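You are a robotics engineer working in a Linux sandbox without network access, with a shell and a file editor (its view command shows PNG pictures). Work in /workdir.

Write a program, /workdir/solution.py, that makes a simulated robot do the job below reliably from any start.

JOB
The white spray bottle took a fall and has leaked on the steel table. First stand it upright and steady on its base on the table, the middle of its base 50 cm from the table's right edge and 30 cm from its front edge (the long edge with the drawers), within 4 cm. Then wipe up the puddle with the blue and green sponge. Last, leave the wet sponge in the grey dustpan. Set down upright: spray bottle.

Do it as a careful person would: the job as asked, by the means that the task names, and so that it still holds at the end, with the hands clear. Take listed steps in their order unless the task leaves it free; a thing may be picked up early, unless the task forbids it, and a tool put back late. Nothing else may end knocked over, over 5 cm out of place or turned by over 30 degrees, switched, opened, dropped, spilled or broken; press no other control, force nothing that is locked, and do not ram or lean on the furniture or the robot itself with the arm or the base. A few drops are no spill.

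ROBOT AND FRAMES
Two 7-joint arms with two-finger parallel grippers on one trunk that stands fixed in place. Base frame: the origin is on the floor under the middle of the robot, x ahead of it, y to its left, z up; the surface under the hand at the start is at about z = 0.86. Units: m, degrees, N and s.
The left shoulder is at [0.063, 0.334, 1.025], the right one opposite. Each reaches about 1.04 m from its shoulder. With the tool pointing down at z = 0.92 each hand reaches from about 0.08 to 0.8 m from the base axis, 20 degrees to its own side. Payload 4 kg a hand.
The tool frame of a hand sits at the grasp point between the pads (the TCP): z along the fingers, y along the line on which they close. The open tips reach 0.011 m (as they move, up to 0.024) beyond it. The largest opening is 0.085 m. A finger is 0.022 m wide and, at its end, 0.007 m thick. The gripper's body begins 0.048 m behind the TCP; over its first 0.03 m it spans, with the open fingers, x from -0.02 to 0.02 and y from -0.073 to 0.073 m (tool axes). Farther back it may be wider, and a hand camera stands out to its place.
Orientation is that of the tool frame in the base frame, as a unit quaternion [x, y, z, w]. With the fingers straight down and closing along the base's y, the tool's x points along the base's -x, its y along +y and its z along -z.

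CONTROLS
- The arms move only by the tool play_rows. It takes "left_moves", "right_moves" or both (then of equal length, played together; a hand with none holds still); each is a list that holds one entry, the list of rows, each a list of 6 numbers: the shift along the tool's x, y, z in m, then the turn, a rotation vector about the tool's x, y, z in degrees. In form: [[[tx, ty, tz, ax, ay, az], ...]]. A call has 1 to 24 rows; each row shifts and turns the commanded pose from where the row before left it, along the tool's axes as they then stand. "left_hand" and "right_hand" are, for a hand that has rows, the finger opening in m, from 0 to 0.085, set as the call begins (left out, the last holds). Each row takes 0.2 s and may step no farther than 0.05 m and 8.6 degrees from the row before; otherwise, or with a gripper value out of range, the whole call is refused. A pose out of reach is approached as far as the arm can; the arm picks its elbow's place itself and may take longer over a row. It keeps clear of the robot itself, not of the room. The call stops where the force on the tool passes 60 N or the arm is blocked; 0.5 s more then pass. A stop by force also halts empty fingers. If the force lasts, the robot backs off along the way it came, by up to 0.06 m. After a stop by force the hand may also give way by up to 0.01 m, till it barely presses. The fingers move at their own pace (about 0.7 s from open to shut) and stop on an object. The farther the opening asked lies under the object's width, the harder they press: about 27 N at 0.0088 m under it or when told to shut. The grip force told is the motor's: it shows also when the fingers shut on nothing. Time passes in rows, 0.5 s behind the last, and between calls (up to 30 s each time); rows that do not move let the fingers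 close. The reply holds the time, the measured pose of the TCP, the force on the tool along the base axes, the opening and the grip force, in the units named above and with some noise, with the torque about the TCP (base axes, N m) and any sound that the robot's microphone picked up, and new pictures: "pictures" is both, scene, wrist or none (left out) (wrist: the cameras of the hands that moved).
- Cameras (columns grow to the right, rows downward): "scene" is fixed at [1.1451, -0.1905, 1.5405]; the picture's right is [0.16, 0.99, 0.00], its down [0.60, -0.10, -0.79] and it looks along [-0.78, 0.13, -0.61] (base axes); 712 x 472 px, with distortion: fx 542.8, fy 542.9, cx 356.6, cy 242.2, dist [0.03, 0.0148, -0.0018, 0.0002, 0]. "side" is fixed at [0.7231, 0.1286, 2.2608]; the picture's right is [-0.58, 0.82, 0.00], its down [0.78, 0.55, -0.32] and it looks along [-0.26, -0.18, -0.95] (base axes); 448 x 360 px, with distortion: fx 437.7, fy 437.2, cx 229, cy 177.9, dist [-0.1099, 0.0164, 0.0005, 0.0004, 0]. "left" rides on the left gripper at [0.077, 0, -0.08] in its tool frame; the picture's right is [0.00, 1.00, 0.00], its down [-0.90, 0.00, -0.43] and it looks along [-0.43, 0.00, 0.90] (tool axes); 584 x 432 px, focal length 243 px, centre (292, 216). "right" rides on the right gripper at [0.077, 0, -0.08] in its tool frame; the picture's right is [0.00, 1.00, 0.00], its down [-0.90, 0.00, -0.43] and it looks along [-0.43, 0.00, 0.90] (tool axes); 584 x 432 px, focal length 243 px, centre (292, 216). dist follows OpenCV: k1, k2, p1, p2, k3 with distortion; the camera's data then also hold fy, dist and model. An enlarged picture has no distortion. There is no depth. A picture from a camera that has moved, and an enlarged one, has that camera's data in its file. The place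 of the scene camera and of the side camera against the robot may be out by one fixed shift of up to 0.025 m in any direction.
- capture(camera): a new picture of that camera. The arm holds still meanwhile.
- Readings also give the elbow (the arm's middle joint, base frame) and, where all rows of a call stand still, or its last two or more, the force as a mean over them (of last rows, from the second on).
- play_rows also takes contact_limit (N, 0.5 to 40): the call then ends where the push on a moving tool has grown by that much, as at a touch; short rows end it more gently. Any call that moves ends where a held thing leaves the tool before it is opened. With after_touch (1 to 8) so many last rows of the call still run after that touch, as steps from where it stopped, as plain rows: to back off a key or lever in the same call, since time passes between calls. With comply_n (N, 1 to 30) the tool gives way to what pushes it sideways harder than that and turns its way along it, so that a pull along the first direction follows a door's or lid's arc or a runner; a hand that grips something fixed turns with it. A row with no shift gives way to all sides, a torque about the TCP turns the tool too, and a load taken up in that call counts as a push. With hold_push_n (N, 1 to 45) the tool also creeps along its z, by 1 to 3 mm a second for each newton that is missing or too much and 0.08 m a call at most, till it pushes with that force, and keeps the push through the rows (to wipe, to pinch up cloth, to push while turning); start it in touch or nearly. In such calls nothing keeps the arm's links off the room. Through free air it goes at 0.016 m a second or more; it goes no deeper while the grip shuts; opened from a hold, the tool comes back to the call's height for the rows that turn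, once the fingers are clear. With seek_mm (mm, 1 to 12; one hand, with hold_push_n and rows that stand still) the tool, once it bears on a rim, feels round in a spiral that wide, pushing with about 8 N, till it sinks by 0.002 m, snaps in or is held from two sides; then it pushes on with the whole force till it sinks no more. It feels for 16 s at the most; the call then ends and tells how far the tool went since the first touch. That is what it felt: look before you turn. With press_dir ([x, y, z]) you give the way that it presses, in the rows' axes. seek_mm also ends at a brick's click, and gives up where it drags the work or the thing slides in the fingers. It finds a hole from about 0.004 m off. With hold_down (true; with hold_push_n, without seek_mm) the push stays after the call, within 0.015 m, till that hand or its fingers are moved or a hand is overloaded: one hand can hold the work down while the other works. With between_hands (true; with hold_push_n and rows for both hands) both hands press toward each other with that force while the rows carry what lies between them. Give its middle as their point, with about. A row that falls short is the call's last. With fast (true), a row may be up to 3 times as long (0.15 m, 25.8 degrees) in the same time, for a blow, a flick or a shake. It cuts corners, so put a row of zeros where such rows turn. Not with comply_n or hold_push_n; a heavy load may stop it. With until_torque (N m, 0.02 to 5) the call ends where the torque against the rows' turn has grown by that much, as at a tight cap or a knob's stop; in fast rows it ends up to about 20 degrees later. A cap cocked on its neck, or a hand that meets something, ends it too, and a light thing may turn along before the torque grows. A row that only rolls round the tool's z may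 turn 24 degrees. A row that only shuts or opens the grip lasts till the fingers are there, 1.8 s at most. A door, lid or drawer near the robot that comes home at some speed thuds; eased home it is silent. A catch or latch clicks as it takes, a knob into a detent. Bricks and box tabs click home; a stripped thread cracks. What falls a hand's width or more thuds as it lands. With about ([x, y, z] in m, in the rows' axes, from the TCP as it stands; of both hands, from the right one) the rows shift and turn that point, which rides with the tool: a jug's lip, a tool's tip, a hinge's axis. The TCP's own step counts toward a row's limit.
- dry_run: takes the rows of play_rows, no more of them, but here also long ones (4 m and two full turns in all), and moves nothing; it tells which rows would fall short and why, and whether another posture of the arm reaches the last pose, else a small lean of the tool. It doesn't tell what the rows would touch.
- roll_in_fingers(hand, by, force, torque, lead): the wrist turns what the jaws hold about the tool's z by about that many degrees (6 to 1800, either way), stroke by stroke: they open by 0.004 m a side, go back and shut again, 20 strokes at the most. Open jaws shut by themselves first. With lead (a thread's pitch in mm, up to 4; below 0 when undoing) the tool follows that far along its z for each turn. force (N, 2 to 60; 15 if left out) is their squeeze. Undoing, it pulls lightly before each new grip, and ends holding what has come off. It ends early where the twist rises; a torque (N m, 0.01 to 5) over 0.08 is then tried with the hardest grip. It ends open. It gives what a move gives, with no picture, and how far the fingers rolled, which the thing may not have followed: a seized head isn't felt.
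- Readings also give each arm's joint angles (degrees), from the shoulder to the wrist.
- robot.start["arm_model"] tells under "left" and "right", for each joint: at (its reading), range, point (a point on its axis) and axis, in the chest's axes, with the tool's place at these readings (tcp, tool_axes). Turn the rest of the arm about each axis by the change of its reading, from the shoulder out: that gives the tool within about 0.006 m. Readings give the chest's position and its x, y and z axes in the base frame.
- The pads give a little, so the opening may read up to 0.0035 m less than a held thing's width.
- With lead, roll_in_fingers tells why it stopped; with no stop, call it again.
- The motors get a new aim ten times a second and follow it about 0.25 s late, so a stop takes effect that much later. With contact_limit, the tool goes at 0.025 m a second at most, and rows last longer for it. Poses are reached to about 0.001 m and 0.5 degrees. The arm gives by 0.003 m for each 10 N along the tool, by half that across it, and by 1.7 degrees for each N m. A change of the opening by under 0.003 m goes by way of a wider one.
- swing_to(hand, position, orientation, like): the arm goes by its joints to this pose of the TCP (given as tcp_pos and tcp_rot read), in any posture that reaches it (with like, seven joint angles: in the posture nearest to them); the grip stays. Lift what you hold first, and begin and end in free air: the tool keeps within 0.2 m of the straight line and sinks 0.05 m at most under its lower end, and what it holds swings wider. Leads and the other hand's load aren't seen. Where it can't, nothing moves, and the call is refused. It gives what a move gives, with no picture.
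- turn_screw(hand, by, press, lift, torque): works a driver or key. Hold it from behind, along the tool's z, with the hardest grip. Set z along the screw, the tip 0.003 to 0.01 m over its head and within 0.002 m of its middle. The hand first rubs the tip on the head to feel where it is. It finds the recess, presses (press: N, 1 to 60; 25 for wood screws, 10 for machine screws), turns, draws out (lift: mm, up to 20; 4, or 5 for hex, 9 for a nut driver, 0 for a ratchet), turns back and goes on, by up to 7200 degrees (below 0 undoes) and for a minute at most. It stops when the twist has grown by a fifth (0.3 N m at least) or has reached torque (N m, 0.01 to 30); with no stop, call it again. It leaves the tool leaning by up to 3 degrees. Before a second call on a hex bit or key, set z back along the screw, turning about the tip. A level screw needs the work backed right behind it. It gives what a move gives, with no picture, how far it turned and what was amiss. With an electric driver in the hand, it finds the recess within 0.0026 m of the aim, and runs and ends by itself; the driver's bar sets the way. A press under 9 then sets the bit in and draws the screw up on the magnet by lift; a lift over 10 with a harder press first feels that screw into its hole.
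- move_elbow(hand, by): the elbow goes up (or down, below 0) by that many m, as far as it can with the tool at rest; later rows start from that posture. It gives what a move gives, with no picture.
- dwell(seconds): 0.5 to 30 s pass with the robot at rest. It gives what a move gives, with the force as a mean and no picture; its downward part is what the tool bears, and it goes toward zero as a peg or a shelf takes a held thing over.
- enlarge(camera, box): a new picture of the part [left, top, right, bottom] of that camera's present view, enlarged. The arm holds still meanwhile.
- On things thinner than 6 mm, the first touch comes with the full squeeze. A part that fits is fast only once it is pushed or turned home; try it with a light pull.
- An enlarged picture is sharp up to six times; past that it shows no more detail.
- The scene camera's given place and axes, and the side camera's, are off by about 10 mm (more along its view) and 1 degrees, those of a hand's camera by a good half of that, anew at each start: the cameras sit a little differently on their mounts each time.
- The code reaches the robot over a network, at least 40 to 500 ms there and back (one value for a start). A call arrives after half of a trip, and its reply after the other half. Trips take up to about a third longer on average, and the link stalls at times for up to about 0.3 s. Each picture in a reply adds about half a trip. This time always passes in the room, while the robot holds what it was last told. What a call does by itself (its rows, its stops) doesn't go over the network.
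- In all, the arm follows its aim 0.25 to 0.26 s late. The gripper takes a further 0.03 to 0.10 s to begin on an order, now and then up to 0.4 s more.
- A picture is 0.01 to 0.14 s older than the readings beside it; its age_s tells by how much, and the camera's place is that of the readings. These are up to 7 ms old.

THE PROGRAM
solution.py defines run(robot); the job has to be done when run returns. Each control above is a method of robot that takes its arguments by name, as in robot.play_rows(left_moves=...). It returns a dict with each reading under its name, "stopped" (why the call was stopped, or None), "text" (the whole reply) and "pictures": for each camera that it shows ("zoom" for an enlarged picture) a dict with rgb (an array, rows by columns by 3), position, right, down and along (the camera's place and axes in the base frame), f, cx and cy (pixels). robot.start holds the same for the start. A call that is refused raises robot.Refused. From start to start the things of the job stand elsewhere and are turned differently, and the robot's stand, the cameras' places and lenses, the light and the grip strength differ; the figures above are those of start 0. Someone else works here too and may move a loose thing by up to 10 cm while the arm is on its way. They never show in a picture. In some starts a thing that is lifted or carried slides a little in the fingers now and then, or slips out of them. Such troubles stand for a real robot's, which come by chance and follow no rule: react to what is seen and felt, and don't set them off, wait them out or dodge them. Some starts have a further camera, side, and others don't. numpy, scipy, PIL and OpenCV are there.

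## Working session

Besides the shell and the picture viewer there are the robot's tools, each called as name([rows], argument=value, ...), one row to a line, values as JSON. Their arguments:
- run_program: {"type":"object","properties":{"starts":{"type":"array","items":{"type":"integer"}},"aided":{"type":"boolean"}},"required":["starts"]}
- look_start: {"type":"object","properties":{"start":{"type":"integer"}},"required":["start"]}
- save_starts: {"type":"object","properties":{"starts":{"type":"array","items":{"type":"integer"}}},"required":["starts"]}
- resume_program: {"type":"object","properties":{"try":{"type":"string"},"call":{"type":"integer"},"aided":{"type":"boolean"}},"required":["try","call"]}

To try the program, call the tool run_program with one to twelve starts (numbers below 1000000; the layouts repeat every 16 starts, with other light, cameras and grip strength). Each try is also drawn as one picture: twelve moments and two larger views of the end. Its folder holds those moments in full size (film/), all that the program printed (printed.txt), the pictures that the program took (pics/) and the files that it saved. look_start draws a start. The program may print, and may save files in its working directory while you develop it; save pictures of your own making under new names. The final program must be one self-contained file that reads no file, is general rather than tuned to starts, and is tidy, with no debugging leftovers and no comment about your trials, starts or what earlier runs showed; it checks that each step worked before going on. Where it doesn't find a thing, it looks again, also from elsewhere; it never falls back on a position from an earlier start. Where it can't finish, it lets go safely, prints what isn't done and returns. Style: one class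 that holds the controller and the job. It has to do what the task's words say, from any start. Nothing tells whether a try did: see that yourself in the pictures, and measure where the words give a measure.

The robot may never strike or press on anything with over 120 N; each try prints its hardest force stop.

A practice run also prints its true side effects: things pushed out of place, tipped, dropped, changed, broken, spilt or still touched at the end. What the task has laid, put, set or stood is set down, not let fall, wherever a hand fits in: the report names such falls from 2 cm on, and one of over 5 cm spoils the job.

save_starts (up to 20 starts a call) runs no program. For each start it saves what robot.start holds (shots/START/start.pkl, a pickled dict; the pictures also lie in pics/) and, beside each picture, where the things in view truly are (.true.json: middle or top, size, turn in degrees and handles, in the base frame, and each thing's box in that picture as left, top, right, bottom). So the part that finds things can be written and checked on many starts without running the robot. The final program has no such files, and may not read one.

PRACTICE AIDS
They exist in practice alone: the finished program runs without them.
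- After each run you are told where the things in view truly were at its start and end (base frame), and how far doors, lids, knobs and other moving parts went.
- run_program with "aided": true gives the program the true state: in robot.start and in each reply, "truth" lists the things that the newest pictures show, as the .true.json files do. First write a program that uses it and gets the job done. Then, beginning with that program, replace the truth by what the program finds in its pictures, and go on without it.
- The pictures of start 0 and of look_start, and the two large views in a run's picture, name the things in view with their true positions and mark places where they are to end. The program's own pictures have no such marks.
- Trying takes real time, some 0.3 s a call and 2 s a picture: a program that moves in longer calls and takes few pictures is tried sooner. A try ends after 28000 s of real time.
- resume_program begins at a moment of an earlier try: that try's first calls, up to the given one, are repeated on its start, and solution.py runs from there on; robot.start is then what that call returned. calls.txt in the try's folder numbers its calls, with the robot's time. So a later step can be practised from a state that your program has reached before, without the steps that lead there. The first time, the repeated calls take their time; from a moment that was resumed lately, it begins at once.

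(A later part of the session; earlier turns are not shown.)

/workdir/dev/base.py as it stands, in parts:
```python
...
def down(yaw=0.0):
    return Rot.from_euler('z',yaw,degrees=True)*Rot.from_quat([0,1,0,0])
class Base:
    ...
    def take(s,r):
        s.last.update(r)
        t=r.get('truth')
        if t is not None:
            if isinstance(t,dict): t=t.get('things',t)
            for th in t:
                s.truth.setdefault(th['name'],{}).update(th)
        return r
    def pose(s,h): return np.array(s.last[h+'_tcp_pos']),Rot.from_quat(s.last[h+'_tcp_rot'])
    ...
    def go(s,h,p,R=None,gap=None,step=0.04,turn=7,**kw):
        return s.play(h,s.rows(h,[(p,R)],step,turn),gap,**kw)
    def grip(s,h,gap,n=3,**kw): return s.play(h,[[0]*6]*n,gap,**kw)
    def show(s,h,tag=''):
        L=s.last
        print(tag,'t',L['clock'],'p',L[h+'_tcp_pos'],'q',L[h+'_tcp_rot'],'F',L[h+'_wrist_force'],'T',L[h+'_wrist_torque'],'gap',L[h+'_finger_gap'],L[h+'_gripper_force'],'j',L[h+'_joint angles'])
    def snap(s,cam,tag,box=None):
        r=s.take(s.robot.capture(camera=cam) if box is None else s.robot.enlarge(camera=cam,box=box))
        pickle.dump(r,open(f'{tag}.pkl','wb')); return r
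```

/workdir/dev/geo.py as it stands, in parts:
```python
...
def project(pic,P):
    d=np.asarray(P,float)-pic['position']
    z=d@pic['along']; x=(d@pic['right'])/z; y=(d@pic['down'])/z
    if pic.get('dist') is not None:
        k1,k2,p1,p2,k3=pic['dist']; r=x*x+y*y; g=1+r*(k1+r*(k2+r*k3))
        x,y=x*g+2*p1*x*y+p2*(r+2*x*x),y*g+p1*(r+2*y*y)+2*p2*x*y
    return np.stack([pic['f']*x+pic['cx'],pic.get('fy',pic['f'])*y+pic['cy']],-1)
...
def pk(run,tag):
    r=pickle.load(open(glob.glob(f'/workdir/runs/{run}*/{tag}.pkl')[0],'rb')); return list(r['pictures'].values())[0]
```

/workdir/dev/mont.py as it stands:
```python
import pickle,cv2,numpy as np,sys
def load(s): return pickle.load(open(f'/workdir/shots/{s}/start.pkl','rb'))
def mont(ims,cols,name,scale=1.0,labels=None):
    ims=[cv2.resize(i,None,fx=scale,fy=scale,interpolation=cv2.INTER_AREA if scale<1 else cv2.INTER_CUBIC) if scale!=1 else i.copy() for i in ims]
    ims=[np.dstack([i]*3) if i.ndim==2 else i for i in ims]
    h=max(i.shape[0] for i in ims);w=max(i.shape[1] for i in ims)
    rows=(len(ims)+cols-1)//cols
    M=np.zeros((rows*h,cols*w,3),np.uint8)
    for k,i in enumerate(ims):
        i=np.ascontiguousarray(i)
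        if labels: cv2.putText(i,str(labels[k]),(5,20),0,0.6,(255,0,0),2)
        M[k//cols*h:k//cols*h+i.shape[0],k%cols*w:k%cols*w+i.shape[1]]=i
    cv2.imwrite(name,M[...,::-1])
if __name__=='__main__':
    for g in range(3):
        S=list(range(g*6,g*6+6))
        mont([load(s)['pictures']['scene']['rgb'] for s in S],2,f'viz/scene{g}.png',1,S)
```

View /workdir/viz/a.png

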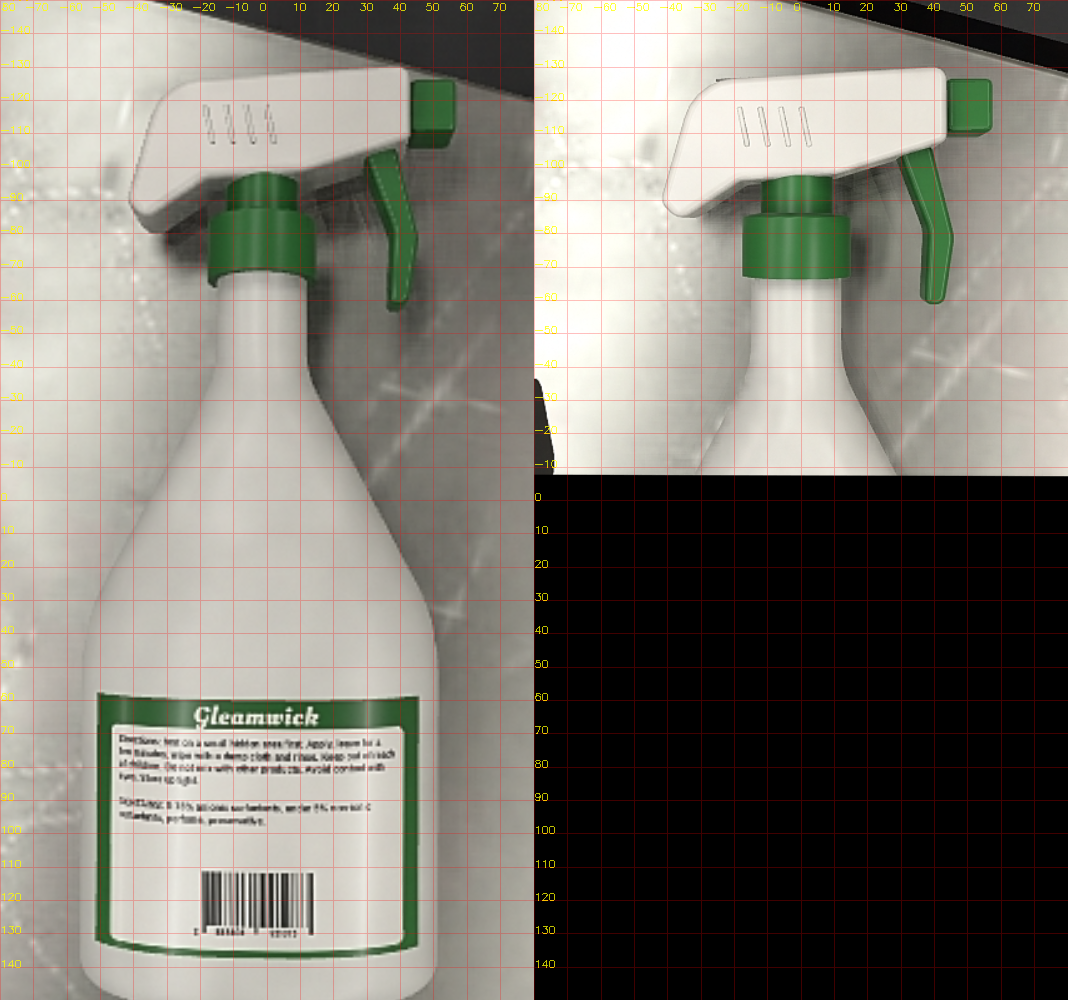

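```bash
cd /workdir; cat > dev/e2.py <<'E'
def run(robot):
    b=Base(robot)
    T=b.truth['spray bottle']; c=np.array(T['centre']); a=T['yaw']+90
    u=np.array([np.cos(np.radians(a)),np.sin(np.radians(a)),0]); v=np.array([-u[1],u[0],0])
    R=down(a)
    g=c+(0.135-0.189)*u-0.002*v
    b.go('left',g+[0,0,0.08],R,gap=0.085); b.snap('left','above')
    b.go('left',g+[0,0,0.0],R,gap=0.05,step=0.015); b.show('left','down')
    b.snap('left','at')
    b.grip('left',0.0,5); b.show('left','shut')
    b.snap('left','shut')
    for dz in (0.01,0.02,0.04,0.07):
        b.go('left',g+[0,0,dz],R,step=0.01); b.take(robot.dwell(seconds=1)); b.show('left','lift %g'%dz)
        r=b.snap('scene','lift%d'%(dz*100)); print(b.truth['spray bottle'])
    b.snap('left','lifted')
    R2=Rot.from_euler('z',90,degrees=True)*R
    b.go('left',[0.45,0.05,1.10],R,step=0.02); b.snap('scene','l2');print(b.truth['spray bottle']); b.show('left','up')
    Rf=Rot.from_euler('z',100-a,degrees=True)*Rot.from_rotvec(v*np.pi/2)*R
    b.go('left',[0.45,0.05,1.10],R2,step=0.02); b.snap('scene','l2');print(b.truth['spray bottle']); b.show('left','yaw')
    b.go('left',[0.51,0.0,1.10],Rf,step=0.02); b.snap('scene','l3');print(b.truth['spray bottle']); b.take(robot.dwell(seconds=1)); b.show('left','upright')
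    b.snap('left','uprightw')
    r=b.go('left',[0.51,0.0,1.03],Rf,step=0.005,contact_limit=3);print(r['text']); b.snap('scene','l4');print(b.truth['spray bottle']); b.take(robot.dwell(seconds=1)); b.show('left','touch')
    b.grip('left',0.05,5)
    p,Q=b.pose('left'); b.go('left',p-Q.apply([0,0,0.08]),Q,step=0.02); b.snap('left','free'); b.snap('scene','l5');print(b.truth['spray bottle'])
E
cat dev/base.py dev/e2.py > solution.py
```

```text
(no output)
```

run_program(starts=[0], aided=true)

```text
start 0: the program ran to its end; ended at 42 s after 34 calls; force stops 0; side effects: sponge was laid on the spill, not wiped over it; picture: runs/003_start0/film.png
truly, at the start (base frame, m): spray bottle middle [0.37, 0.132, 0.888], turned -75.0 degrees; buffer table top [0.6, 0.21, 0.86], turned -90.0 degrees; sponge middle [0.349, -0.273, 0.876]; dustpan top [0.563, -0.335, 0.865], turned 88.0 degrees; tape measure middle [0.581, 0.16, 0.893], turned 1.0 degrees; spray bottle trigger middle [0.273, 0.145, 0.888], turned to -0.0 degrees (shut 0.0, open 20.0)
truly, at the end (base frame, m): spray bottle middle [0.507, -0.021, 0.995], turned 18.0 degrees; buffer table top [0.6, 0.21, 0.86], turned -90.0 degrees; sponge middle [0.349, -0.273, 0.876]; dustpan top [0.563, -0.335, 0.865], turned 88.0 degrees; spray bottle trigger middle [0.472, -0.032, 1.085], turned to -0.0 degrees (shut 0.0, open 20.0); tape measure middle [0.581, 0.16, 0.893], turned 1.0 degrees; ink pad middle [0.82, -0.075, 0.868], turned -90.0 degrees; supply drawer middle [0.375, -0.14, 0.743], slid to 0.0 (shut 0.0, open 0.36); feed pusher middle [0.913, 0.171, 0.949], slid to 0.0 (shut 0.0, open 1.28)
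truly, parts that move: spray bottle trigger turns from 0 (shut) to 20 (open) degrees: -0 at the start, -0 to -0 on the way, -0 at the end; supply drawer slides from 0 (shut) to 360 (open) mm: 0 at the start, 0 to 0 on the way, 0 at the end; feed pusher slides from 0 (shut) to 1280 (open) mm: 0 at the start, 0 to 0 on the way, 0 at the end
072], 'size': [0.111, 0.058, 0.27], 'yaw': -70.0, 'tilt': 50, 'foot_top_z': [0.958, 1.185]}
up t 23.1 p [0.4495, 0.0488, 1.1002] q [-0.13, 0.992, -0.002, -0.006] F [-0.6, -0.2, -8.0] T [-0.11, 0.57, 0.01] gap 0.0307 26.7 j [33.8, 23.6, -2.4, 66.5, 0.4, 90.3, 129.0]
{'name': 'spray bottle', 'centre': [0.437, 0.094, 1.073], 'size': [0.111, 0.058, 0.27], 'yaw': 20.0, 'tilt': 51, 'foot_top_z': [0.959, 1.186]}
yaw t 27.0 p [0.4519, 0.051, 1.1009] q [0.792, -0.61, 0.004, -0.009] F [0.1, -0.3, -8.6] T [-0.61, -0.16, -0.03] gap 0.0307 26.6 j [44.9, 23.0, 14.6, 67.8, -4.6, 89.4, 43.9]
{'name': 'spray bottle', 'centre': [0.508, -0.005, 1.044], 'size': [0.111, 0.058, 0.27], 'yaw': 18.0, 'tilt': 6, 'foot_top_z': [0.905, 1.182]}
upright t 32.6 p [0.5101, 0.0007, 1.0988] q [0.548, -0.452, 0.538, 0.453] F [-0.1, 0.6, -8.5] T [0.05, -0.05, 0.0] gap 0.0298 27.5 j [4.0, 34.1, 0.8, 115.6, -101.8, 82.9, 149.7]
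STOP stopped in row 12 (left hand): the force on the tool changed by as much as was asked; the commanded pose now lies on the row's line, as far along as the tool got
clock: 36.0
left_tcp_pos: [0.5091, -0.0014, 1.0521]
left_tcp_rot: [0.539, -0.453, 0.543, 0.457]
left_wrist_force: [-0.3, -0.5, -4.5]
left_wrist_torque: [-0.03, -0.13, -0.05]
left_finger_gap: 0.0298
left_gripper_force: 26.9
left_joint angles: [3.9, 41.3, 0.2, 116.5, -102.9, 85.5, 158.3]
left_elbow: [0.3376, 0.3157, 1.3416]
right_tcp_pos: [0.303, -0.2234, 1.2358]
right_tcp_rot: [0.0, 1.0, 0.0, 0.0]
right_wrist_force: [0.6, 0.0, -0.3]
right_wrist_torque: [0.03, 0.02, 0.03]
right_finger_gap: 0.0853
right_gripper_force: 0.2
right_joint angles: [92.0, -11.2, 52.4, 76.9, 9.4, 109.7, 143.1]
right_elbow: [0.0673, -0.4034, 1.4387]
left joints allow a turn about the tool's z of: [20.0, -330.0]
chest position: [0.0001, -0.0001, 1.0248]
chest axes: [[1.0, 0.0, -0.0001], [0.0, 1.0, 0.0], [0.0001, 0.0, 1.0]]
stopped in row 12 (left hand): the force on the tool changed by as much as was asked; the commanded pose now lies on the row's line, as far along as the tool got
{'name': 'spray bottle', 'centre': [0.507, -0.007, 0.997], 'size': [0.111, 0.058, 0.27], 'yaw': 18.0, 'tilt': 6, 'foot_top_z': [0.858, 1.135]}
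touch t 38.0 p [0.5092, -0.0008, 1.0523] q [0.54, -0.452, 0.543, 0.458] F [-0.5, -0.6, -5.3] T [0.02, -0.02, 0.02] gap 0.0298 26.8 j [3.8, 41.3, 0.3, 116.5, -102.8, 85.5, 158.2]
{'name': 'spray bottle', 'centre': [0.507, -0.021, 0.995], 'size': [0.111, 0.058, 0.27], 'yaw': 18.0, 'tilt': 0, 'foot_top_z': [0.86, 1.13]}
```

```bash
cd /workdir; head -14 runs/003_start0/printed.txt | cut -c1-260; cd dev; python3 -c "
from geo import *
mont([pk('003',t)['rgb'] for t in ['above','at','shut','lifted','uprightw','free']],3,'../viz/a.png')
"
```

```text
down t 4.3 p [0.3193, 0.117, 0.8864] q [-0.13, 0.991, 0.004, -0.001] F [1.0, -0.4, -0.1] T [0.02, 0.03, 0.04] gap 0.0505 0.2 j [36.3, 17.3, -3.7, 120.1, 1.9, 43.0, 123.7]
shut t 6.7 p [0.3192, 0.1173, 0.8867] q [-0.13, 0.991, 0.003, 0.001] F [0.4, -1.3, -0.4] T [-0.02, 0.0, -0.05] gap 0.0307 26.9 j [36.2, 17.2, -3.8, 120.2, 1.9, 42.9, 123.7]
lift 0.01 t 9.9 p [0.3189, 0.1168, 0.8957] q [-0.131, 0.991, 0.0, -0.003] F [0.9, 0.4, -4.3] T [0.0, 0.07, 0.2] gap 0.0307 26.7 j [35.6, 16.1, -4.2, 119.4, 1.2, 44.7, 124.5]
{'name': 'spray bottle', 'centre': [0.369, 0.132, 0.894], 'size': [0.111, 0.058, 0.27], 'yaw': -76.0, 'tilt': 88, 'foot_top_z': [0.859, 0.93]}
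lift 0.02 t 13.1 p [0.3181, 0.1151, 0.9093] q [-0.131, 0.991, -0.002, 0.0] F [-1.0, -0.3, -4.4] T [0.0, 0.06, 0.07] gap 0.0307 26.9 j [35.8, 14.5, -4.4, 118.3, 1.3, 47.1, 124.0]
{'name': 'spray bottle', 'centre': [0.368, 0.131, 0.904], 'size': [0.111, 0.058, 0.27], 'yaw': -76.0, 'tilt': 83, 'foot_top_z': [0.858, 0.951]}
lift 0.04 t 16.2 p [0.3187, 0.1158, 0.9287] q [-0.13, 0.992, 0.002, 0.0] F [-0.8, -0.3, -4.8] T [0.01, 0.06, -0.02] gap 0.0307 26.8 j [35.6, 12.7, -4.6, 116.2, 1.5, 51.2, 124.0]
{'name': 'spray bottle', 'centre': [0.368, 0.131, 0.919], 'size': [0.111, 0.058, 0.27], 'yaw': -76.0, 'tilt': 76, 'foot_top_z': [0.857, 0.98]}
lift 0.07 t 19.5 p [0.318, 0.1164, 0.958] q [-0.13, 0.992, -0.001, 0.002] F [0.2, 0.4, -5.0] T [-0.06, 0.12, -0.02] gap 0.0307 26.8 j [35.2, 9.9, -5.0, 113.3, 1.1, 56.6, 124.5]
{'name': 'spray bottle', 'centre': [0.366, 0.131, 0.941], 'size': [0.111, 0.058, 0.27], 'yaw': -76.0, 'tilt': 65, 'foot_top_z': [0.857, 1.024]}
{'name': 'spray bottle', 'centre': [0.492, 0.063, 1.072], 'size': [0.111, 0.058, 0.27], 'yaw': -70.0, 'tilt': 50, 'foot_top_z': [0.958, 1.185]}
up t 23.1 p [0.4495, 0.0488, 1.1002] q [-0.13, 0.992, -0.002, -0.006] F [-0.6, -0.2, -8.0] T [-0.11, 0.57, 0.01] gap 0.0307 26.7 j [33.8, 23.6, -2.4, 66.5, 0.4, 90.3, 129.0]
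{'name': 'spray bottle', 'centre': [0.437, 0.094, 1.073], 'size': [0.111, 0.058, 0.27], 'yaw': 20.0, 'tilt': 51, 'foot_top_z': [0.959, 1.186]}
yaw t 27.0 p [0.4519, 0.051, 1.1009] q [0.792, -0.61, 0.004, -0.009] F [0.1, -0.3, -8.6] T [-0.61, -0.16, -0.03] gap 0.0307 26.6 j [44.9, 23.0, 14.6, 67.8, -4.6, 89.4, 43.9]
```

View /workdir/viz/a.png

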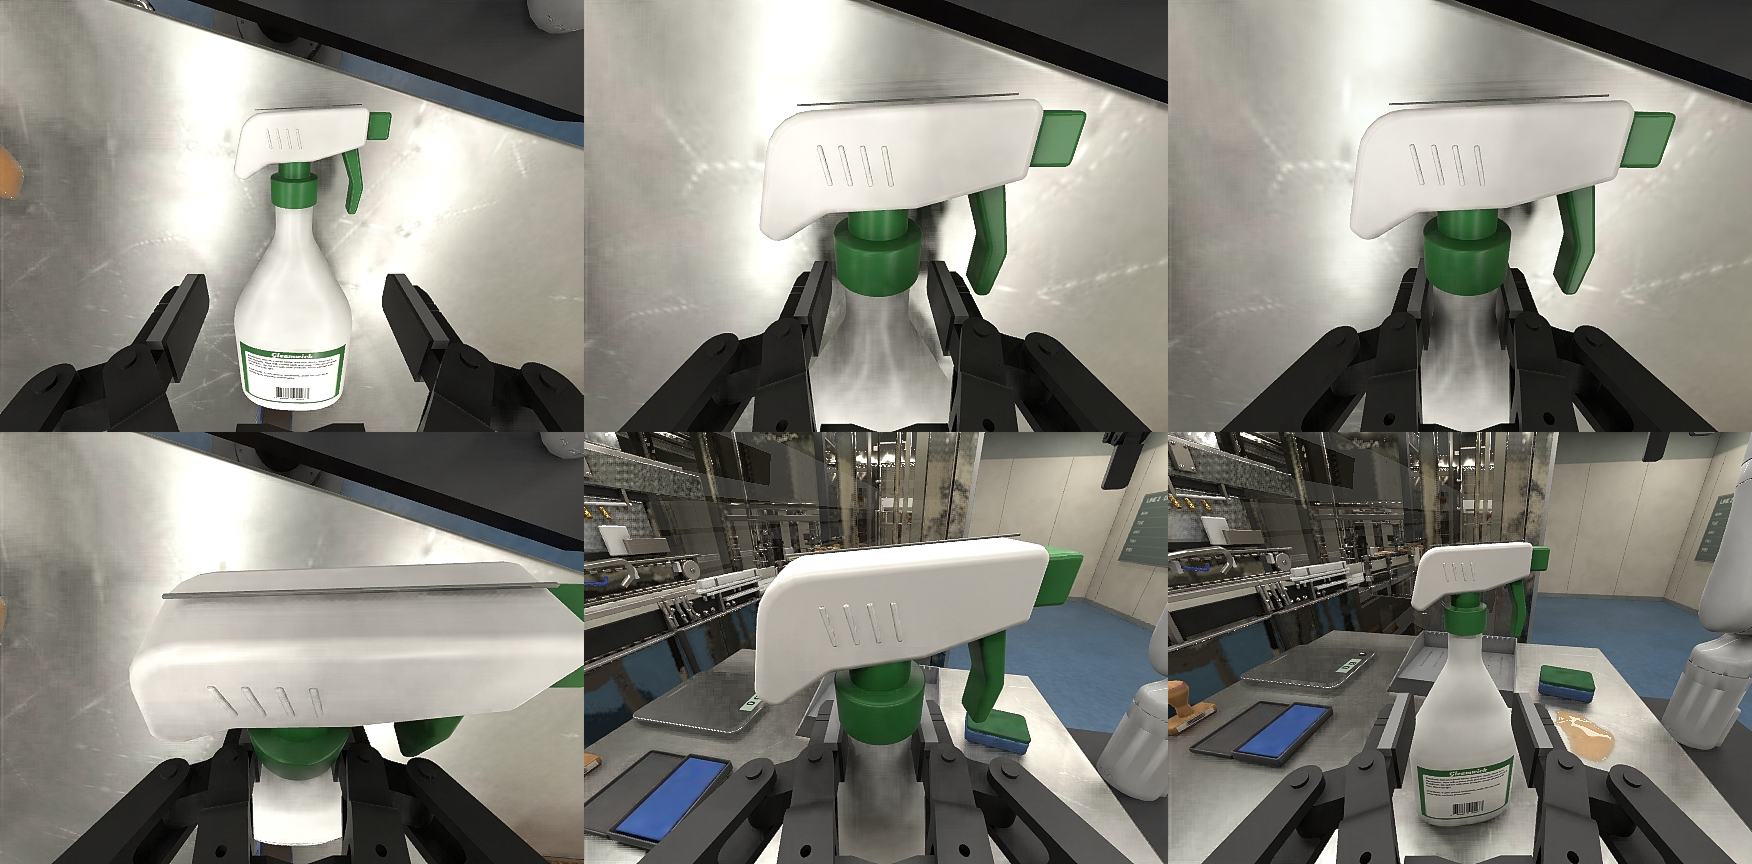

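View /workdir/runs/003_start0/film.png

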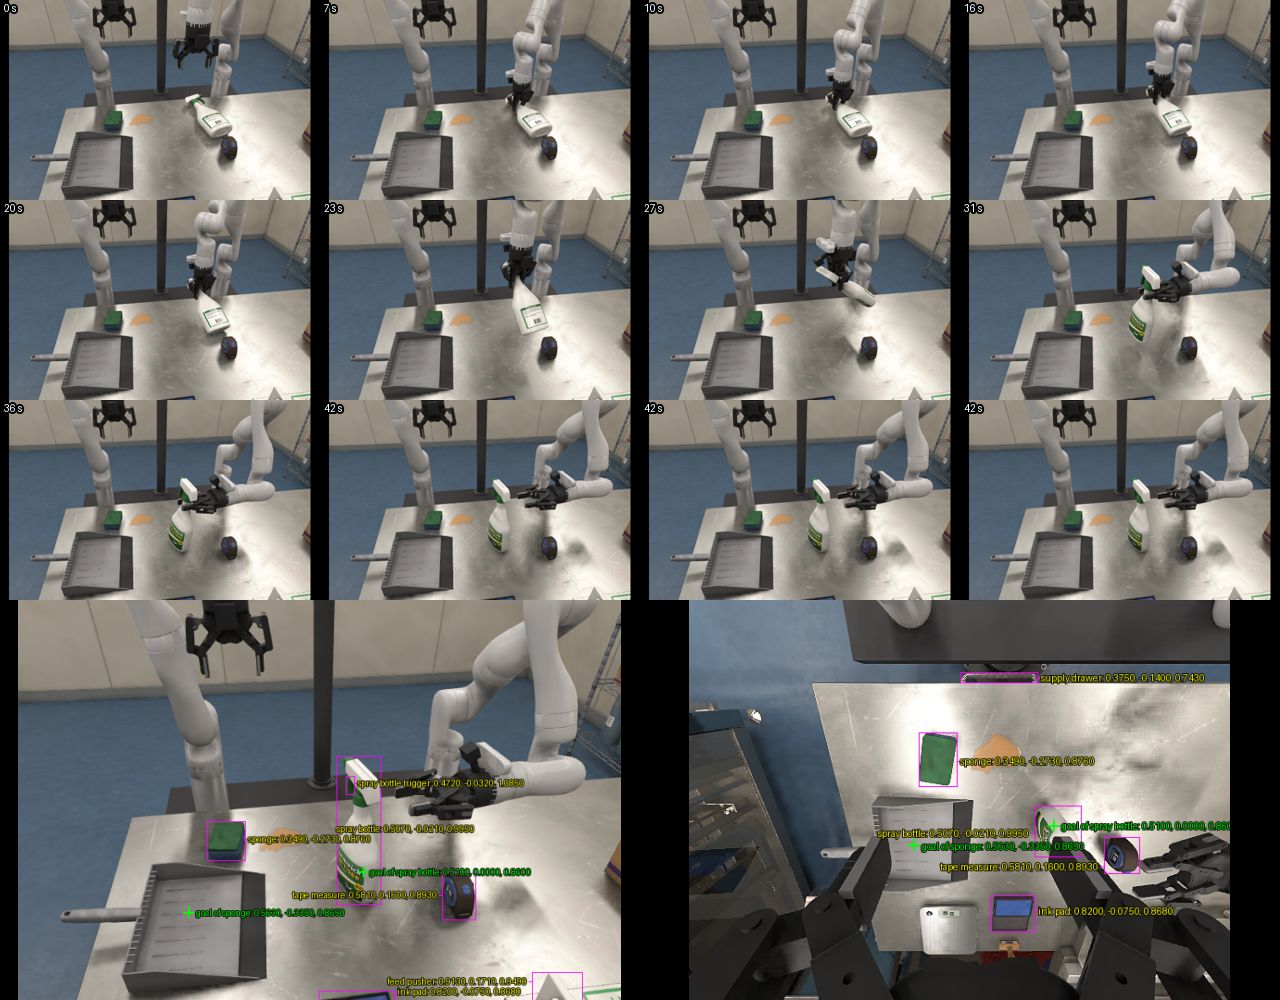

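```bash
cd /workdir; cat > dev/e3.py <<'E'
def run(robot):
    b=Base(robot); h='right'
    T=b.truth['sponge']; c=np.array(T['centre']); k=np.array(T['corners']); d=k[0]-k[1]; a=np.degrees(np.arctan2(d[1],d[0]))
    R=down(a)
    b.go(h,c+[0,0,0.10],R,gap=0.085); b.snap(h,'above')
    b.go(h,[c[0],c[1],0.888],R,step=0.015); b.show(h,'down')
    b.grip(h,0.0,5); b.show(h,'shut'); b.snap(h,'shut')
    b.go(h,[c[0],c[1],0.95],R,step=0.02); b.take(robot.dwell(seconds=1)); b.show(h,'up'); b.snap(h,'up'); print(b.truth['sponge'])
    R=down(0)
    look=[0.40,-0.17,1.05]
    b.go(h,look,R); b.snap(h,'p0')
    b.go(h,[0.35,-0.26,0.91],R)
    r=b.go(h,[0.35,-0.26,0.87],R,step=0.004,contact_limit=3); b.show(h,'touch'); print(r['stopped'])
    p,_=b.pose(h)
    r=b.go(h,[0.35,-0.08,p[2]],R,step=0.01,hold_push_n=6); b.show(h,'wiped'); print(r['text'][-300:])
    b.snap('scene','s1'); print(b.truth['sponge'])
    p,_=b.pose(h); b.go(h,p+[0,0,0.04],R); b.go(h,look,R); b.take(robot.dwell(seconds=1)); b.show(h,'up'); b.snap(h,'p1')
    b.go(h,[0.33,-0.08,0.91],R)
    r=b.go(h,[0.33,-0.08,0.87],R,step=0.004,contact_limit=3); b.show(h,'touch'); print(r['stopped'])
    p,_=b.pose(h)
    r=b.go(h,[0.33,-0.26,p[2]],R,step=0.01,hold_push_n=6); b.show(h,'wiped')
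    p,_=b.pose(h); b.go(h,p+[0,0,0.04],R); b.go(h,look,R); b.take(robot.dwell(seconds=1)); b.show(h,'up'); b.snap(h,'p2')
    b.go(h,[0.563,-0.335,1.0],R); b.snap(h,'overpan'); b.go(h,[0.563,-0.335,0.915],R)
    r=b.go(h,[0.563,-0.335,0.87],R,step=0.004,contact_limit=2); b.show(h,'touch'); print(r['stopped'])
    b.grip(h,0.085,5); b.go(h,[0.563,-0.335,1.1],R); b.snap(h,'end'); print(b.truth)
E
cat dev/base.py dev/e3.py > solution.py
```

```text
(no output)
```

run_program(starts=[0], aided=true)

```text
start 0: the program ran to its end; ended at 48 s after 32 calls; force stops 0; side effects: none; picture: runs/004_start0/film.png
truly, at the start (base frame, m): spray bottle middle [0.37, 0.132, 0.888], turned -75.0 degrees; buffer table top [0.6, 0.21, 0.86], turned -90.0 degrees; sponge middle [0.349, -0.273, 0.876]; dustpan top [0.563, -0.335, 0.865], turned 88.0 degrees; tape measure middle [0.581, 0.16, 0.893], turned 1.0 degrees; spray bottle trigger middle [0.273, 0.145, 0.888], turned to -0.0 degrees (shut 0.0, open 20.0)
truly, at the end (base frame, m): spray bottle middle [0.37, 0.132, 0.888], turned -75.0 degrees; buffer table top [0.6, 0.21, 0.86], turned -90.0 degrees; sponge middle [0.562, -0.335, 0.88]; dustpan top [0.563, -0.335, 0.865], turned 88.0 degrees; dustpan middle [0.562, -0.373, 0.892], turned 88.0 degrees; kitchen scale tare button middle [0.799, -0.315, 0.879], slid to -0.0 (shut 0.0, open 0.002); tape measure middle [0.581, 0.16, 0.893], turned 1.0 degrees; spray bottle trigger middle [0.273, 0.145, 0.888], turned to -0.0 degrees (shut 0.0, open 20.0); kitchen scale middle [0.885, -0.26, 0.869], turned -90.0 degrees; ink pad middle [0.82, -0.075, 0.868], turned -90.0 degrees
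truly, parts that move: spray bottle trigger turns from 0 (shut) to 20 (open) degrees: -0 at the start, -0 to -0 on the way, -0 at the end; supply drawer slides from 0 (shut) to 360 (open) mm: 0 at the start, 0 to 0 on the way, 0 at the end; kitchen scale tare button slides from 0 (shut) to 2 (open) mm: -0 at the start, -0 to -0 on the way, -0 at the end
 129.8, -4.2, 40.7, 170.9]
up t 38.4 p [0.4004, -0.1699, 1.0514] q [-0.001, 1.0, -0.002, -0.003] F [-0.8, -0.3, -0.1] T [0.0, -0.04, -0.01] gap 0.0216 22.3 j [34.6, 9.9, 11.5, 94.7, -1.9, 76.0, 157.3]
STOP stopped in row 4 (right hand): the force on the tool changed by as much as was asked; the commanded pose now lies on the row's line, as far along as the tool got
touch t 43.9 p [0.5627, -0.3353, 0.9038] q [-0.002, 1.0, 0.0, 0.0] F [-0.5, -0.2, 1.0] T [0.02, 0.02, 0.03] gap 0.0219 23.1 j [-15.5, 36.2, -24.2, 86.7, 16.1, 60.6, 167.7]
stopped in row 4 (right hand): the force on the tool changed by as much as was asked; the commanded pose now lies on the row's line, as far along as the tool got
{'spray bottle': {'name': 'spray bottle', 'centre': [0.37, 0.132, 0.888], 'size': [0.111, 0.058, 0.27], 'yaw': -75.0, 'tilt': 91, 'foot_top_z': [0.855, 0.92]}, 'buffer table': {'name': 'buffer table', 'top': [0.6, 0.21, 0.86], 'size': [1.36, 0.35], 'yaw': -90.0}, 'sponge': {'name': 'sponge', 'centre': [0.562, -0.335, 0.88], 'corners': [[0.607, -0.365, 0.892], [0.606, -0.305, 0.867], [0.517, -0.306, 0.867], [0.517, -0.366, 0.892]], 'top_z': 0.896}, 'dustpan': {'name': 'dustpan', 'top': [0.563, -0.335, 0.865], 'size': [0.343, 0.245, 0.064], 'yaw': 88.0, 'centre': [0.562, -0.373, 0.892], 'tilt': 0, 'foot_top_z': [0.86, 0.924], 'handles': [[0.557, -0.491, 0.909]]}, 'tape measure': {'name': 'tape measure', 'centre': [0.581, 0.16, 0.893],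 'size': [0.072, 0.032, 0.067], 'yaw': 1.0, 'tilt': 1, 'foot_top_z': [0.86, 0.927]}, 'spray bottle trigger': {'name': 'spray bottle trigger', 'centre': [0.273, 0.145, 0.888], 'handles': [[0.277, 0.153, 0.888]], 'moves': 'turns', 'axis': [0.0, 0.04, -1.0], 'pivot': [0.252, 0.135, 0.887], 'now': -0.0, 'shut_open': [0.0, 20.0]}, 'supply drawer': {'name': 'supply drawer', 'centre': [0.375, -0.14, 0.743], 'handles': [[0.192, -0.14, 0.75]], 'moves': 'slides', 'axis': [-1.0, 0.0, 0.0], 'now': 0.0, 'shut_open': [0.0, 0.36]}, 'kitchen scale tare button': {'name': 'kitchen scale tare button', 'centre': [0.799, -0.315, 0.879], 'handles': [[0.799, -0.315, 0.881]], 'moves': 'slides', 'axis': [0.0, 0.0, -1.0], 'now': -0.0, 'shut_open': [0.0, 0.002]}, 'kitchen scale': {'name': 'kitchen scale', 'centre': [0.885, -0.26, 0.869], 'size': [0.17, 0.22, 0.018], 'yaw': -90.0, 'tilt': 0, 'foot_top_z': [0.86, 0.878]}, 'ink pad': {'name': 'ink pad', 'centre': [0.82, -0.075, 0.868], 'size': [0.11, 0.144, 0.016], 'yaw': -90.0, 'tilt': 0, 'foot_top_z': [0.86, 0.876]}}
```

```bash
cd /workdir; grep -v "^left\|^right\|^chest" runs/004_start0/printed.txt | head -18 | cut -c1-230; cd dev; python3 -c "
from geo import *
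mont([pk('004',t)['rgb'] for t in ['above','shut','p0','p1','p2','end']],3,'../viz/a.png')
"
```

```text
down t 4.6 p [0.3496, -0.2718, 0.8863] q [0.083, 0.997, 0.001, -0.001] F [0.5, 1.0, 0.3] T [-0.04, 0.0, 0.02] gap 0.0853 0.1 j [43.2, 14.2, 38.8, 128.0, -13.5, 41.7, 175.4]
shut t 7.5 p [0.3502, -0.2715, 0.8908] q [0.085, 0.996, 0.003, 0.001] F [-0.9, -1.4, 9.2] T [-0.04, 0.03, 0.0] gap 0.0225 25.2 j [43.3, 13.4, 38.8, 127.7, -13.0, 42.3, 174.8]
up t 10.8 p [0.3491, -0.2728, 0.9454] q [0.085, 0.996, 0.0, -0.003] F [-0.9, -0.2, -0.8] T [-0.02, -0.01, -0.03] gap 0.0214 22.7 j [43.8, 6.3, 36.5, 121.6, -4.7, 53.8, 165.7]
{'name': 'sponge', 'centre': [0.349, -0.273, 0.924], 'corners': [[0.392, -0.247, 0.913], [0.317, -0.234, 0.914], [0.306, -0.298, 0.913], [0.381, -0.311, 0.913]], 'top_z': 0.944}
STOP stopped in row 6 (right hand): the force on the tool changed by as much as was asked; the commanded pose now lies on the row's line, as far along as the tool got
touch t 16.5 p [0.3499, -0.2606, 0.899] q [0.001, 1.0, 0.0, -0.001] F [0.6, -0.8, 1.9] T [-0.02, -0.03, -0.02] gap 0.0221 22.8 j [33.7, 11.6, 24.0, 126.0, -6.8, 43.8, 174.8]
stopped in row 6 (right hand): the force on the tool changed by as much as was asked; the commanded pose now lies on the row's line, as far along as the tool got
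wiped t 21.0 p [0.349, -0.0809, 0.8932] q [-0.002, 1.0, 0.0, 0.0] F [1.7, -3.8, 4.6] T [-0.13, -0.01, 0.01] gap 0.0221 23.3 j [51.7, 21.2, 14.5, 112.3, -7.1, 47.3, 146.9]
orce: 23.3
{'name': 'sponge', 'centre': [0.349, -0.082, 0.877], 'corners': [[0.387, -0.115, 0.867], [0.39, -0.052, 0.863], [0.308, -0.052, 0.864], [0.307, -0.11, 0.872]], 'top_z': 0.894}
up t 25.7 p [0.4003, -0.1692, 1.0494] q [0.003, 1.0, 0.0, 0.0] F [-0.2, 0.0, -0.5] T [0.01, 0.02, 0.01] gap 0.0214 22.4 j [39.8, 9.8, 17.7, 95.4, -3.1, 75.3, 158.2]
STOP stopped in row 5 (right hand): the force on the tool changed by as much as was asked; the commanded pose now lies on the row's line, as far along as the tool got
touch t 29.6 p [0.3308, -0.0819, 0.8999] q [-0.002, 1.0, 0.002, -0.001] F [-0.5, 0.6, 1.7] T [-0.01, 0.04, 0.02] gap 0.0221 22.4 j [52.0, 18.9, 12.7, 114.3, -5.9, 47.3, 144.1]
stopped in row 5 (right hand): the force on the tool changed by as much as was asked; the commanded pose now lies on the row's line, as far along as the tool got
wiped t 33.9 p [0.3301, -0.2593, 0.8931] q [-0.002, 1.0, 0.002, 0.004] F [0.3, 3.6, 5.4] T [0.09, -0.02, 0.0] gap 0.0221 23.3 j [28.7, 9.5, 16.4, 129.8, -4.2, 40.7, 170.9]
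up t 38.4 p [0.4004, -0.1699, 1.0514] q [-0.001, 1.0, -0.002, -0.003] F [-0.8, -0.3, -0.1] T [0.0, -0.04, -0.01] gap 0.0216 22.3 j [34.6, 9.9, 11.5, 94.7, -1.9, 76.0, 157.3]
STOP stopped in row 4 (right hand): the force on the tool changed by as much as was asked; the commanded pose now lies on the row's line, as far along as the tool got
touch t 43.9 p [0.5627, -0.3353, 0.9038] q [-0.002, 1.0, 0.0, 0.0] F [-0.5, -0.2, 1.0] T [0.02, 0.02, 0.03] gap 0.0219 23.1 j [-15.5, 36.2, -24.2, 86.7, 16.1, 60.6, 167.7]
```

View /workdir/viz/a.png

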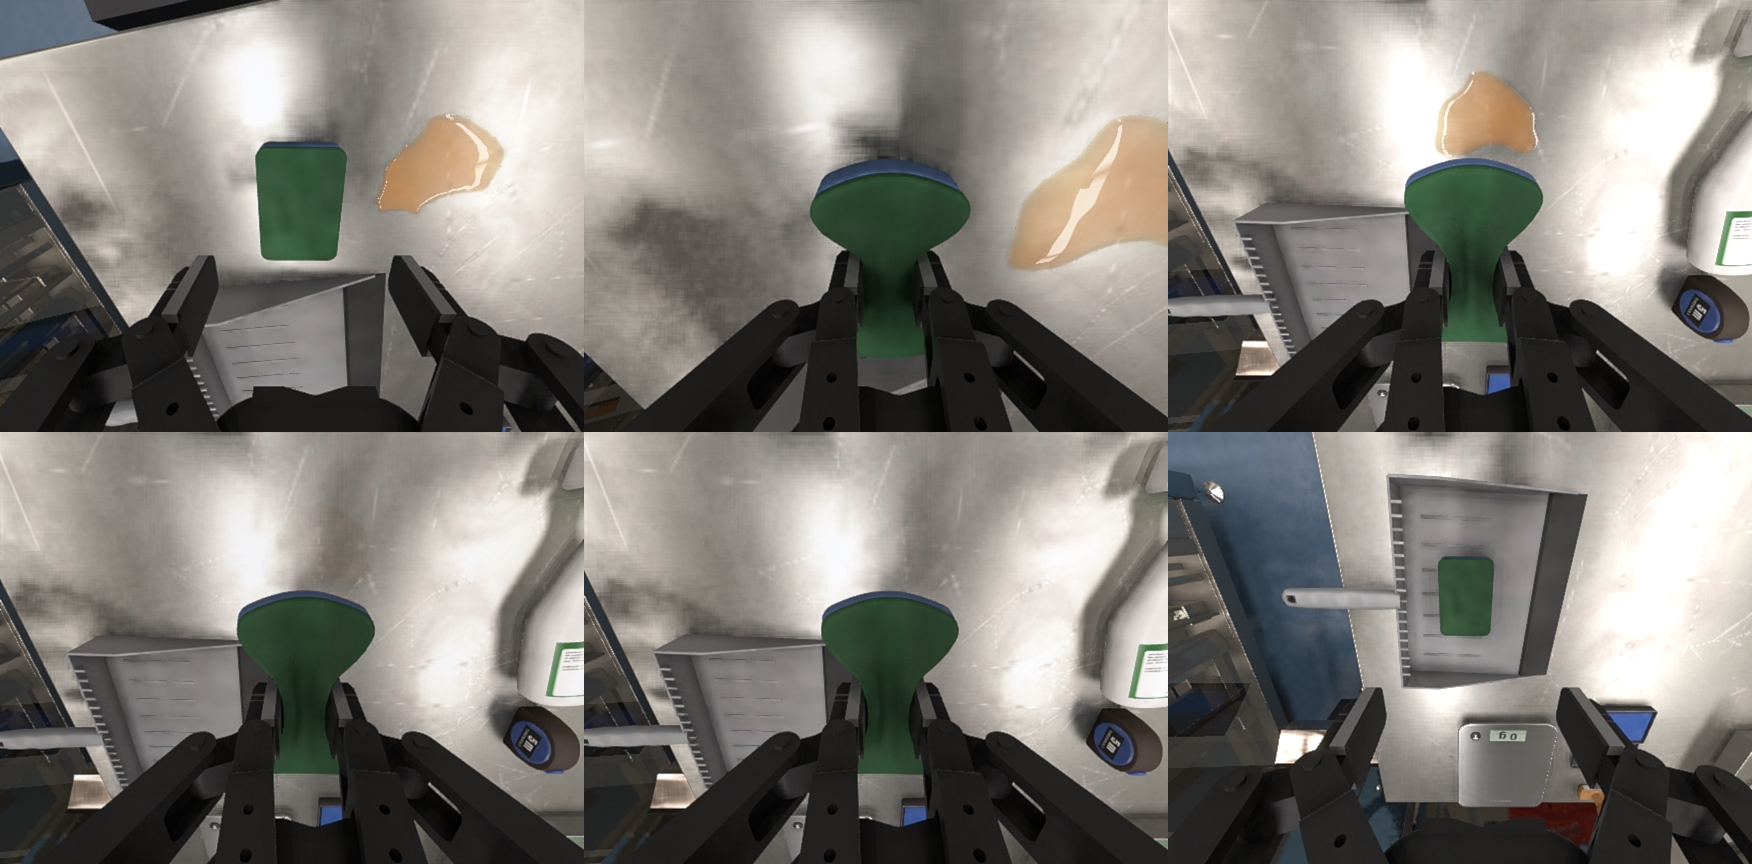

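save_starts(starts=[20,21,22,23,24,25,26,27,28,29,30,31,32,33,34,35,36,37,38,39])

```text
shots/20: start.pkl, pics/000_scene.true.json, pics/000_right.true.json, pics/000_left.true.json, pics/000_side.true.json
shots/21: start.pkl, pics/000_scene.true.json, pics/000_right.true.json, pics/000_left.true.json, pics/000_side.true.json
shots/22: start.pkl, pics/000_scene.true.json, pics/000_right.true.json, pics/000_left.true.json, pics/000_side.true.json
shots/23: start.pkl, pics/000_scene.true.json, pics/000_right.true.json, pics/000_left.true.json, pics/000_side.true.json
shots/24: start.pkl, pics/000_scene.true.json, pics/000_right.true.json, pics/000_left.true.json, pics/000_side.true.json
shots/25: start.pkl, pics/000_scene.true.json, pics/000_right.true.json, pics/000_left.true.json, pics/000_side.true.json
shots/26: start.pkl, pics/000_scene.true.json, pics/000_right.true.json, pics/000_left.true.json, pics/000_side.true.json
shots/27: start.pkl, pics/000_scene.true.json, pics/000_right.true.json, pics/000_left.true.json, pics/000_side.true.json
shots/28: start.pkl, pics/000_scene.true.json, pics/000_right.true.json, pics/000_left.true.json, pics/000_side.true.json
shots/29: start.pkl, pics/000_scene.true.json, pics/000_right.true.json, pics/000_left.true.json, pics/000_side.true.json
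shots/30: start.pkl, pics/000_scene.true.json, pics/000_right.true.json, pics/000_left.true.json, pics/000_side.true.json
shots/31: start.pkl, pics/000_scene.true.json, pics/000_right.true.json, pics/000_left.true.json, pics/000_side.true.json
shots/32: start.pkl, pics/000_scene.true.json, pics/000_right.true.json, pics/000_left.true.json, pics/000_side.true.json
shots/33: start.pkl, pics/000_scene.true.json, pics/000_right.true.json, pics/000_left.true.json, pics/000_side.true.json
shots/34: start.pkl, pics/000_scene.true.json, pics/000_right.true.json, pics/000_left.true.json, pics/000_side.true.json
shots/35: start.pkl, pics/000_scene.true.json, pics/000_right.true.json, pics/000_left.true.json, pics/000_side.true.json
shots/36: start.pkl, pics/000_scene.true.json, pics/000_right.true.json, pics/000_left.true.json, pics/000_side.true.json
shots/37: start.pkl, pics/000_scene.true.json, pics/000_right.true.json, pics/000_left.true.json, pics/000_side.true.json
shots/38: start.pkl, pics/000_scene.true.json, pics/000_right.true.json, pics/000_left.true.json, pics/000_side.true.json
shots/39: start.pkl, pics/000_scene.true.json, pics/000_right.true.json, pics/000_left.true.json, pics/000_side.true.json
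```

save_starts(starts=[40,41,42,43,44,45,46,47,48,49,50,51,52,53,54,55,56,57,58,59])

```text
shots/40: start.pkl, pics/000_scene.true.json, pics/000_right.true.json, pics/000_left.true.json, pics/000_side.true.json
shots/41: start.pkl, pics/000_scene.true.json, pics/000_right.true.json, pics/000_left.true.json, pics/000_side.true.json
shots/42: start.pkl, pics/000_scene.true.json, pics/000_right.true.json, pics/000_left.true.json, pics/000_side.true.json
shots/43: start.pkl, pics/000_scene.true.json, pics/000_right.true.json, pics/000_left.true.json, pics/000_side.true.json
shots/44: start.pkl, pics/000_scene.true.json, pics/000_right.true.json, pics/000_left.true.json, pics/000_side.true.json
shots/45: start.pkl, pics/000_scene.true.json, pics/000_right.true.json, pics/000_left.true.json, pics/000_side.true.json
shots/46: start.pkl, pics/000_scene.true.json, pics/000_right.true.json, pics/000_left.true.json, pics/000_side.true.json
shots/47: start.pkl, pics/000_scene.true.json, pics/000_right.true.json, pics/000_left.true.json, pics/000_side.true.json
shots/48: start.pkl, pics/000_scene.true.json, pics/000_right.true.json, pics/000_left.true.json, pics/000_side.true.json
shots/49: start.pkl, pics/000_scene.true.json, pics/000_right.true.json, pics/000_left.true.json, pics/000_side.true.json
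shots/50: start.pkl, pics/000_scene.true.json, pics/000_right.true.json, pics/000_left.true.json, pics/000_side.true.json
shots/51: start.pkl, pics/000_scene.true.json, pics/000_right.true.json, pics/000_left.true.json, pics/000_side.true.json
shots/52: start.pkl, pics/000_scene.true.json, pics/000_right.true.json, pics/000_left.true.json, pics/000_side.true.json
shots/53: start.pkl, pics/000_scene.true.json, pics/000_right.true.json, pics/000_left.true.json, pics/000_side.true.json
shots/54: start.pkl, pics/000_scene.true.json, pics/000_right.true.json, pics/000_left.true.json, pics/000_side.true.json
shots/55: start.pkl, pics/000_scene.true.json, pics/000_right.true.json, pics/000_left.true.json, pics/000_side.true.json
shots/56: start.pkl, pics/000_scene.true.json, pics/000_right.true.json, pics/000_left.true.json, pics/000_side.true.json
shots/57: start.pkl, pics/000_scene.true.json, pics/000_right.true.json, pics/000_left.true.json, pics/000_side.true.json
shots/58: start.pkl, pics/000_scene.true.json, pics/000_right.true.json, pics/000_left.true.json, pics/000_side.true.json
shots/59: start.pkl, pics/000_scene.true.json, pics/000_right.true.json, pics/000_left.true.json, pics/000_side.true.json
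```

```bash
cd /workdir/dev; python3 -c "
from geo import *
from scipy.spatial.transform import Rotation as Rot
np.set_printoptions(precision=3,suppress=True)
ims=[];M=[]
for s in range(60):
  d=load(s)
  for h in ('left','right'):
    p=d['pictures'][h]; R=Rot.from_quat(d[h+'_tcp_rot']); t=np.array(d[h+'_tcp_pos'])
    al=R.inv().apply(p['along'])
    M.append([*R.inv().apply(p['position']-t),np.degrees(np.arctan2(-al[0],al[2])),al[1],R.inv().apply(p['right'])[0],d[h+'_finger_gap']])
    if s in (0,1,2,3) :
      K=4; im=cv2.resize(p['rgb'],None,fx=K,fy=K,interpolation=cv2.INTER_CUBIC)
      im=(255*(im/255.)**0.6).astype(np.uint8)
      for sg in (-1,1):
        for x in(-.011,.011):
          for y in (.0425,.0495):
            for z in (.011,-.026):
              q=project(p,t+R.apply([x,sg*y,z]))*K
              cv2.circle(im,tuple(int(v) for v in q),4,(255,0,0) if z>0 else (0,255,0),-1)
      ims.append(im[235*K:400*K,90*K:494*K])
M=np.array(M);print(M.min(0),M.max(0),M.mean(0))
print([ s for s in range(60) if 'side' not in load(s)['pictures']], set(tuple((k,v['rgb'].shape) for k,v in load(s)['pictures'].items()) for s in range(60)))
mont(ims,2,'../viz/a.png',0.5)
"
```

```text
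[ 0.075 -0.001 -0.08  25.366 -0.003 -0.003  0.085] [ 0.079  0.001 -0.076 25.65   0.002  0.003  0.086] [ 0.077 -0.    -0.08  25.485 -0.    -0.     0.085]
[] {(('scene', (472, 712, 3)), ('right', (432, 584, 3)), ('left', (432, 584, 3)), ('side', (360, 448, 3)))}
```

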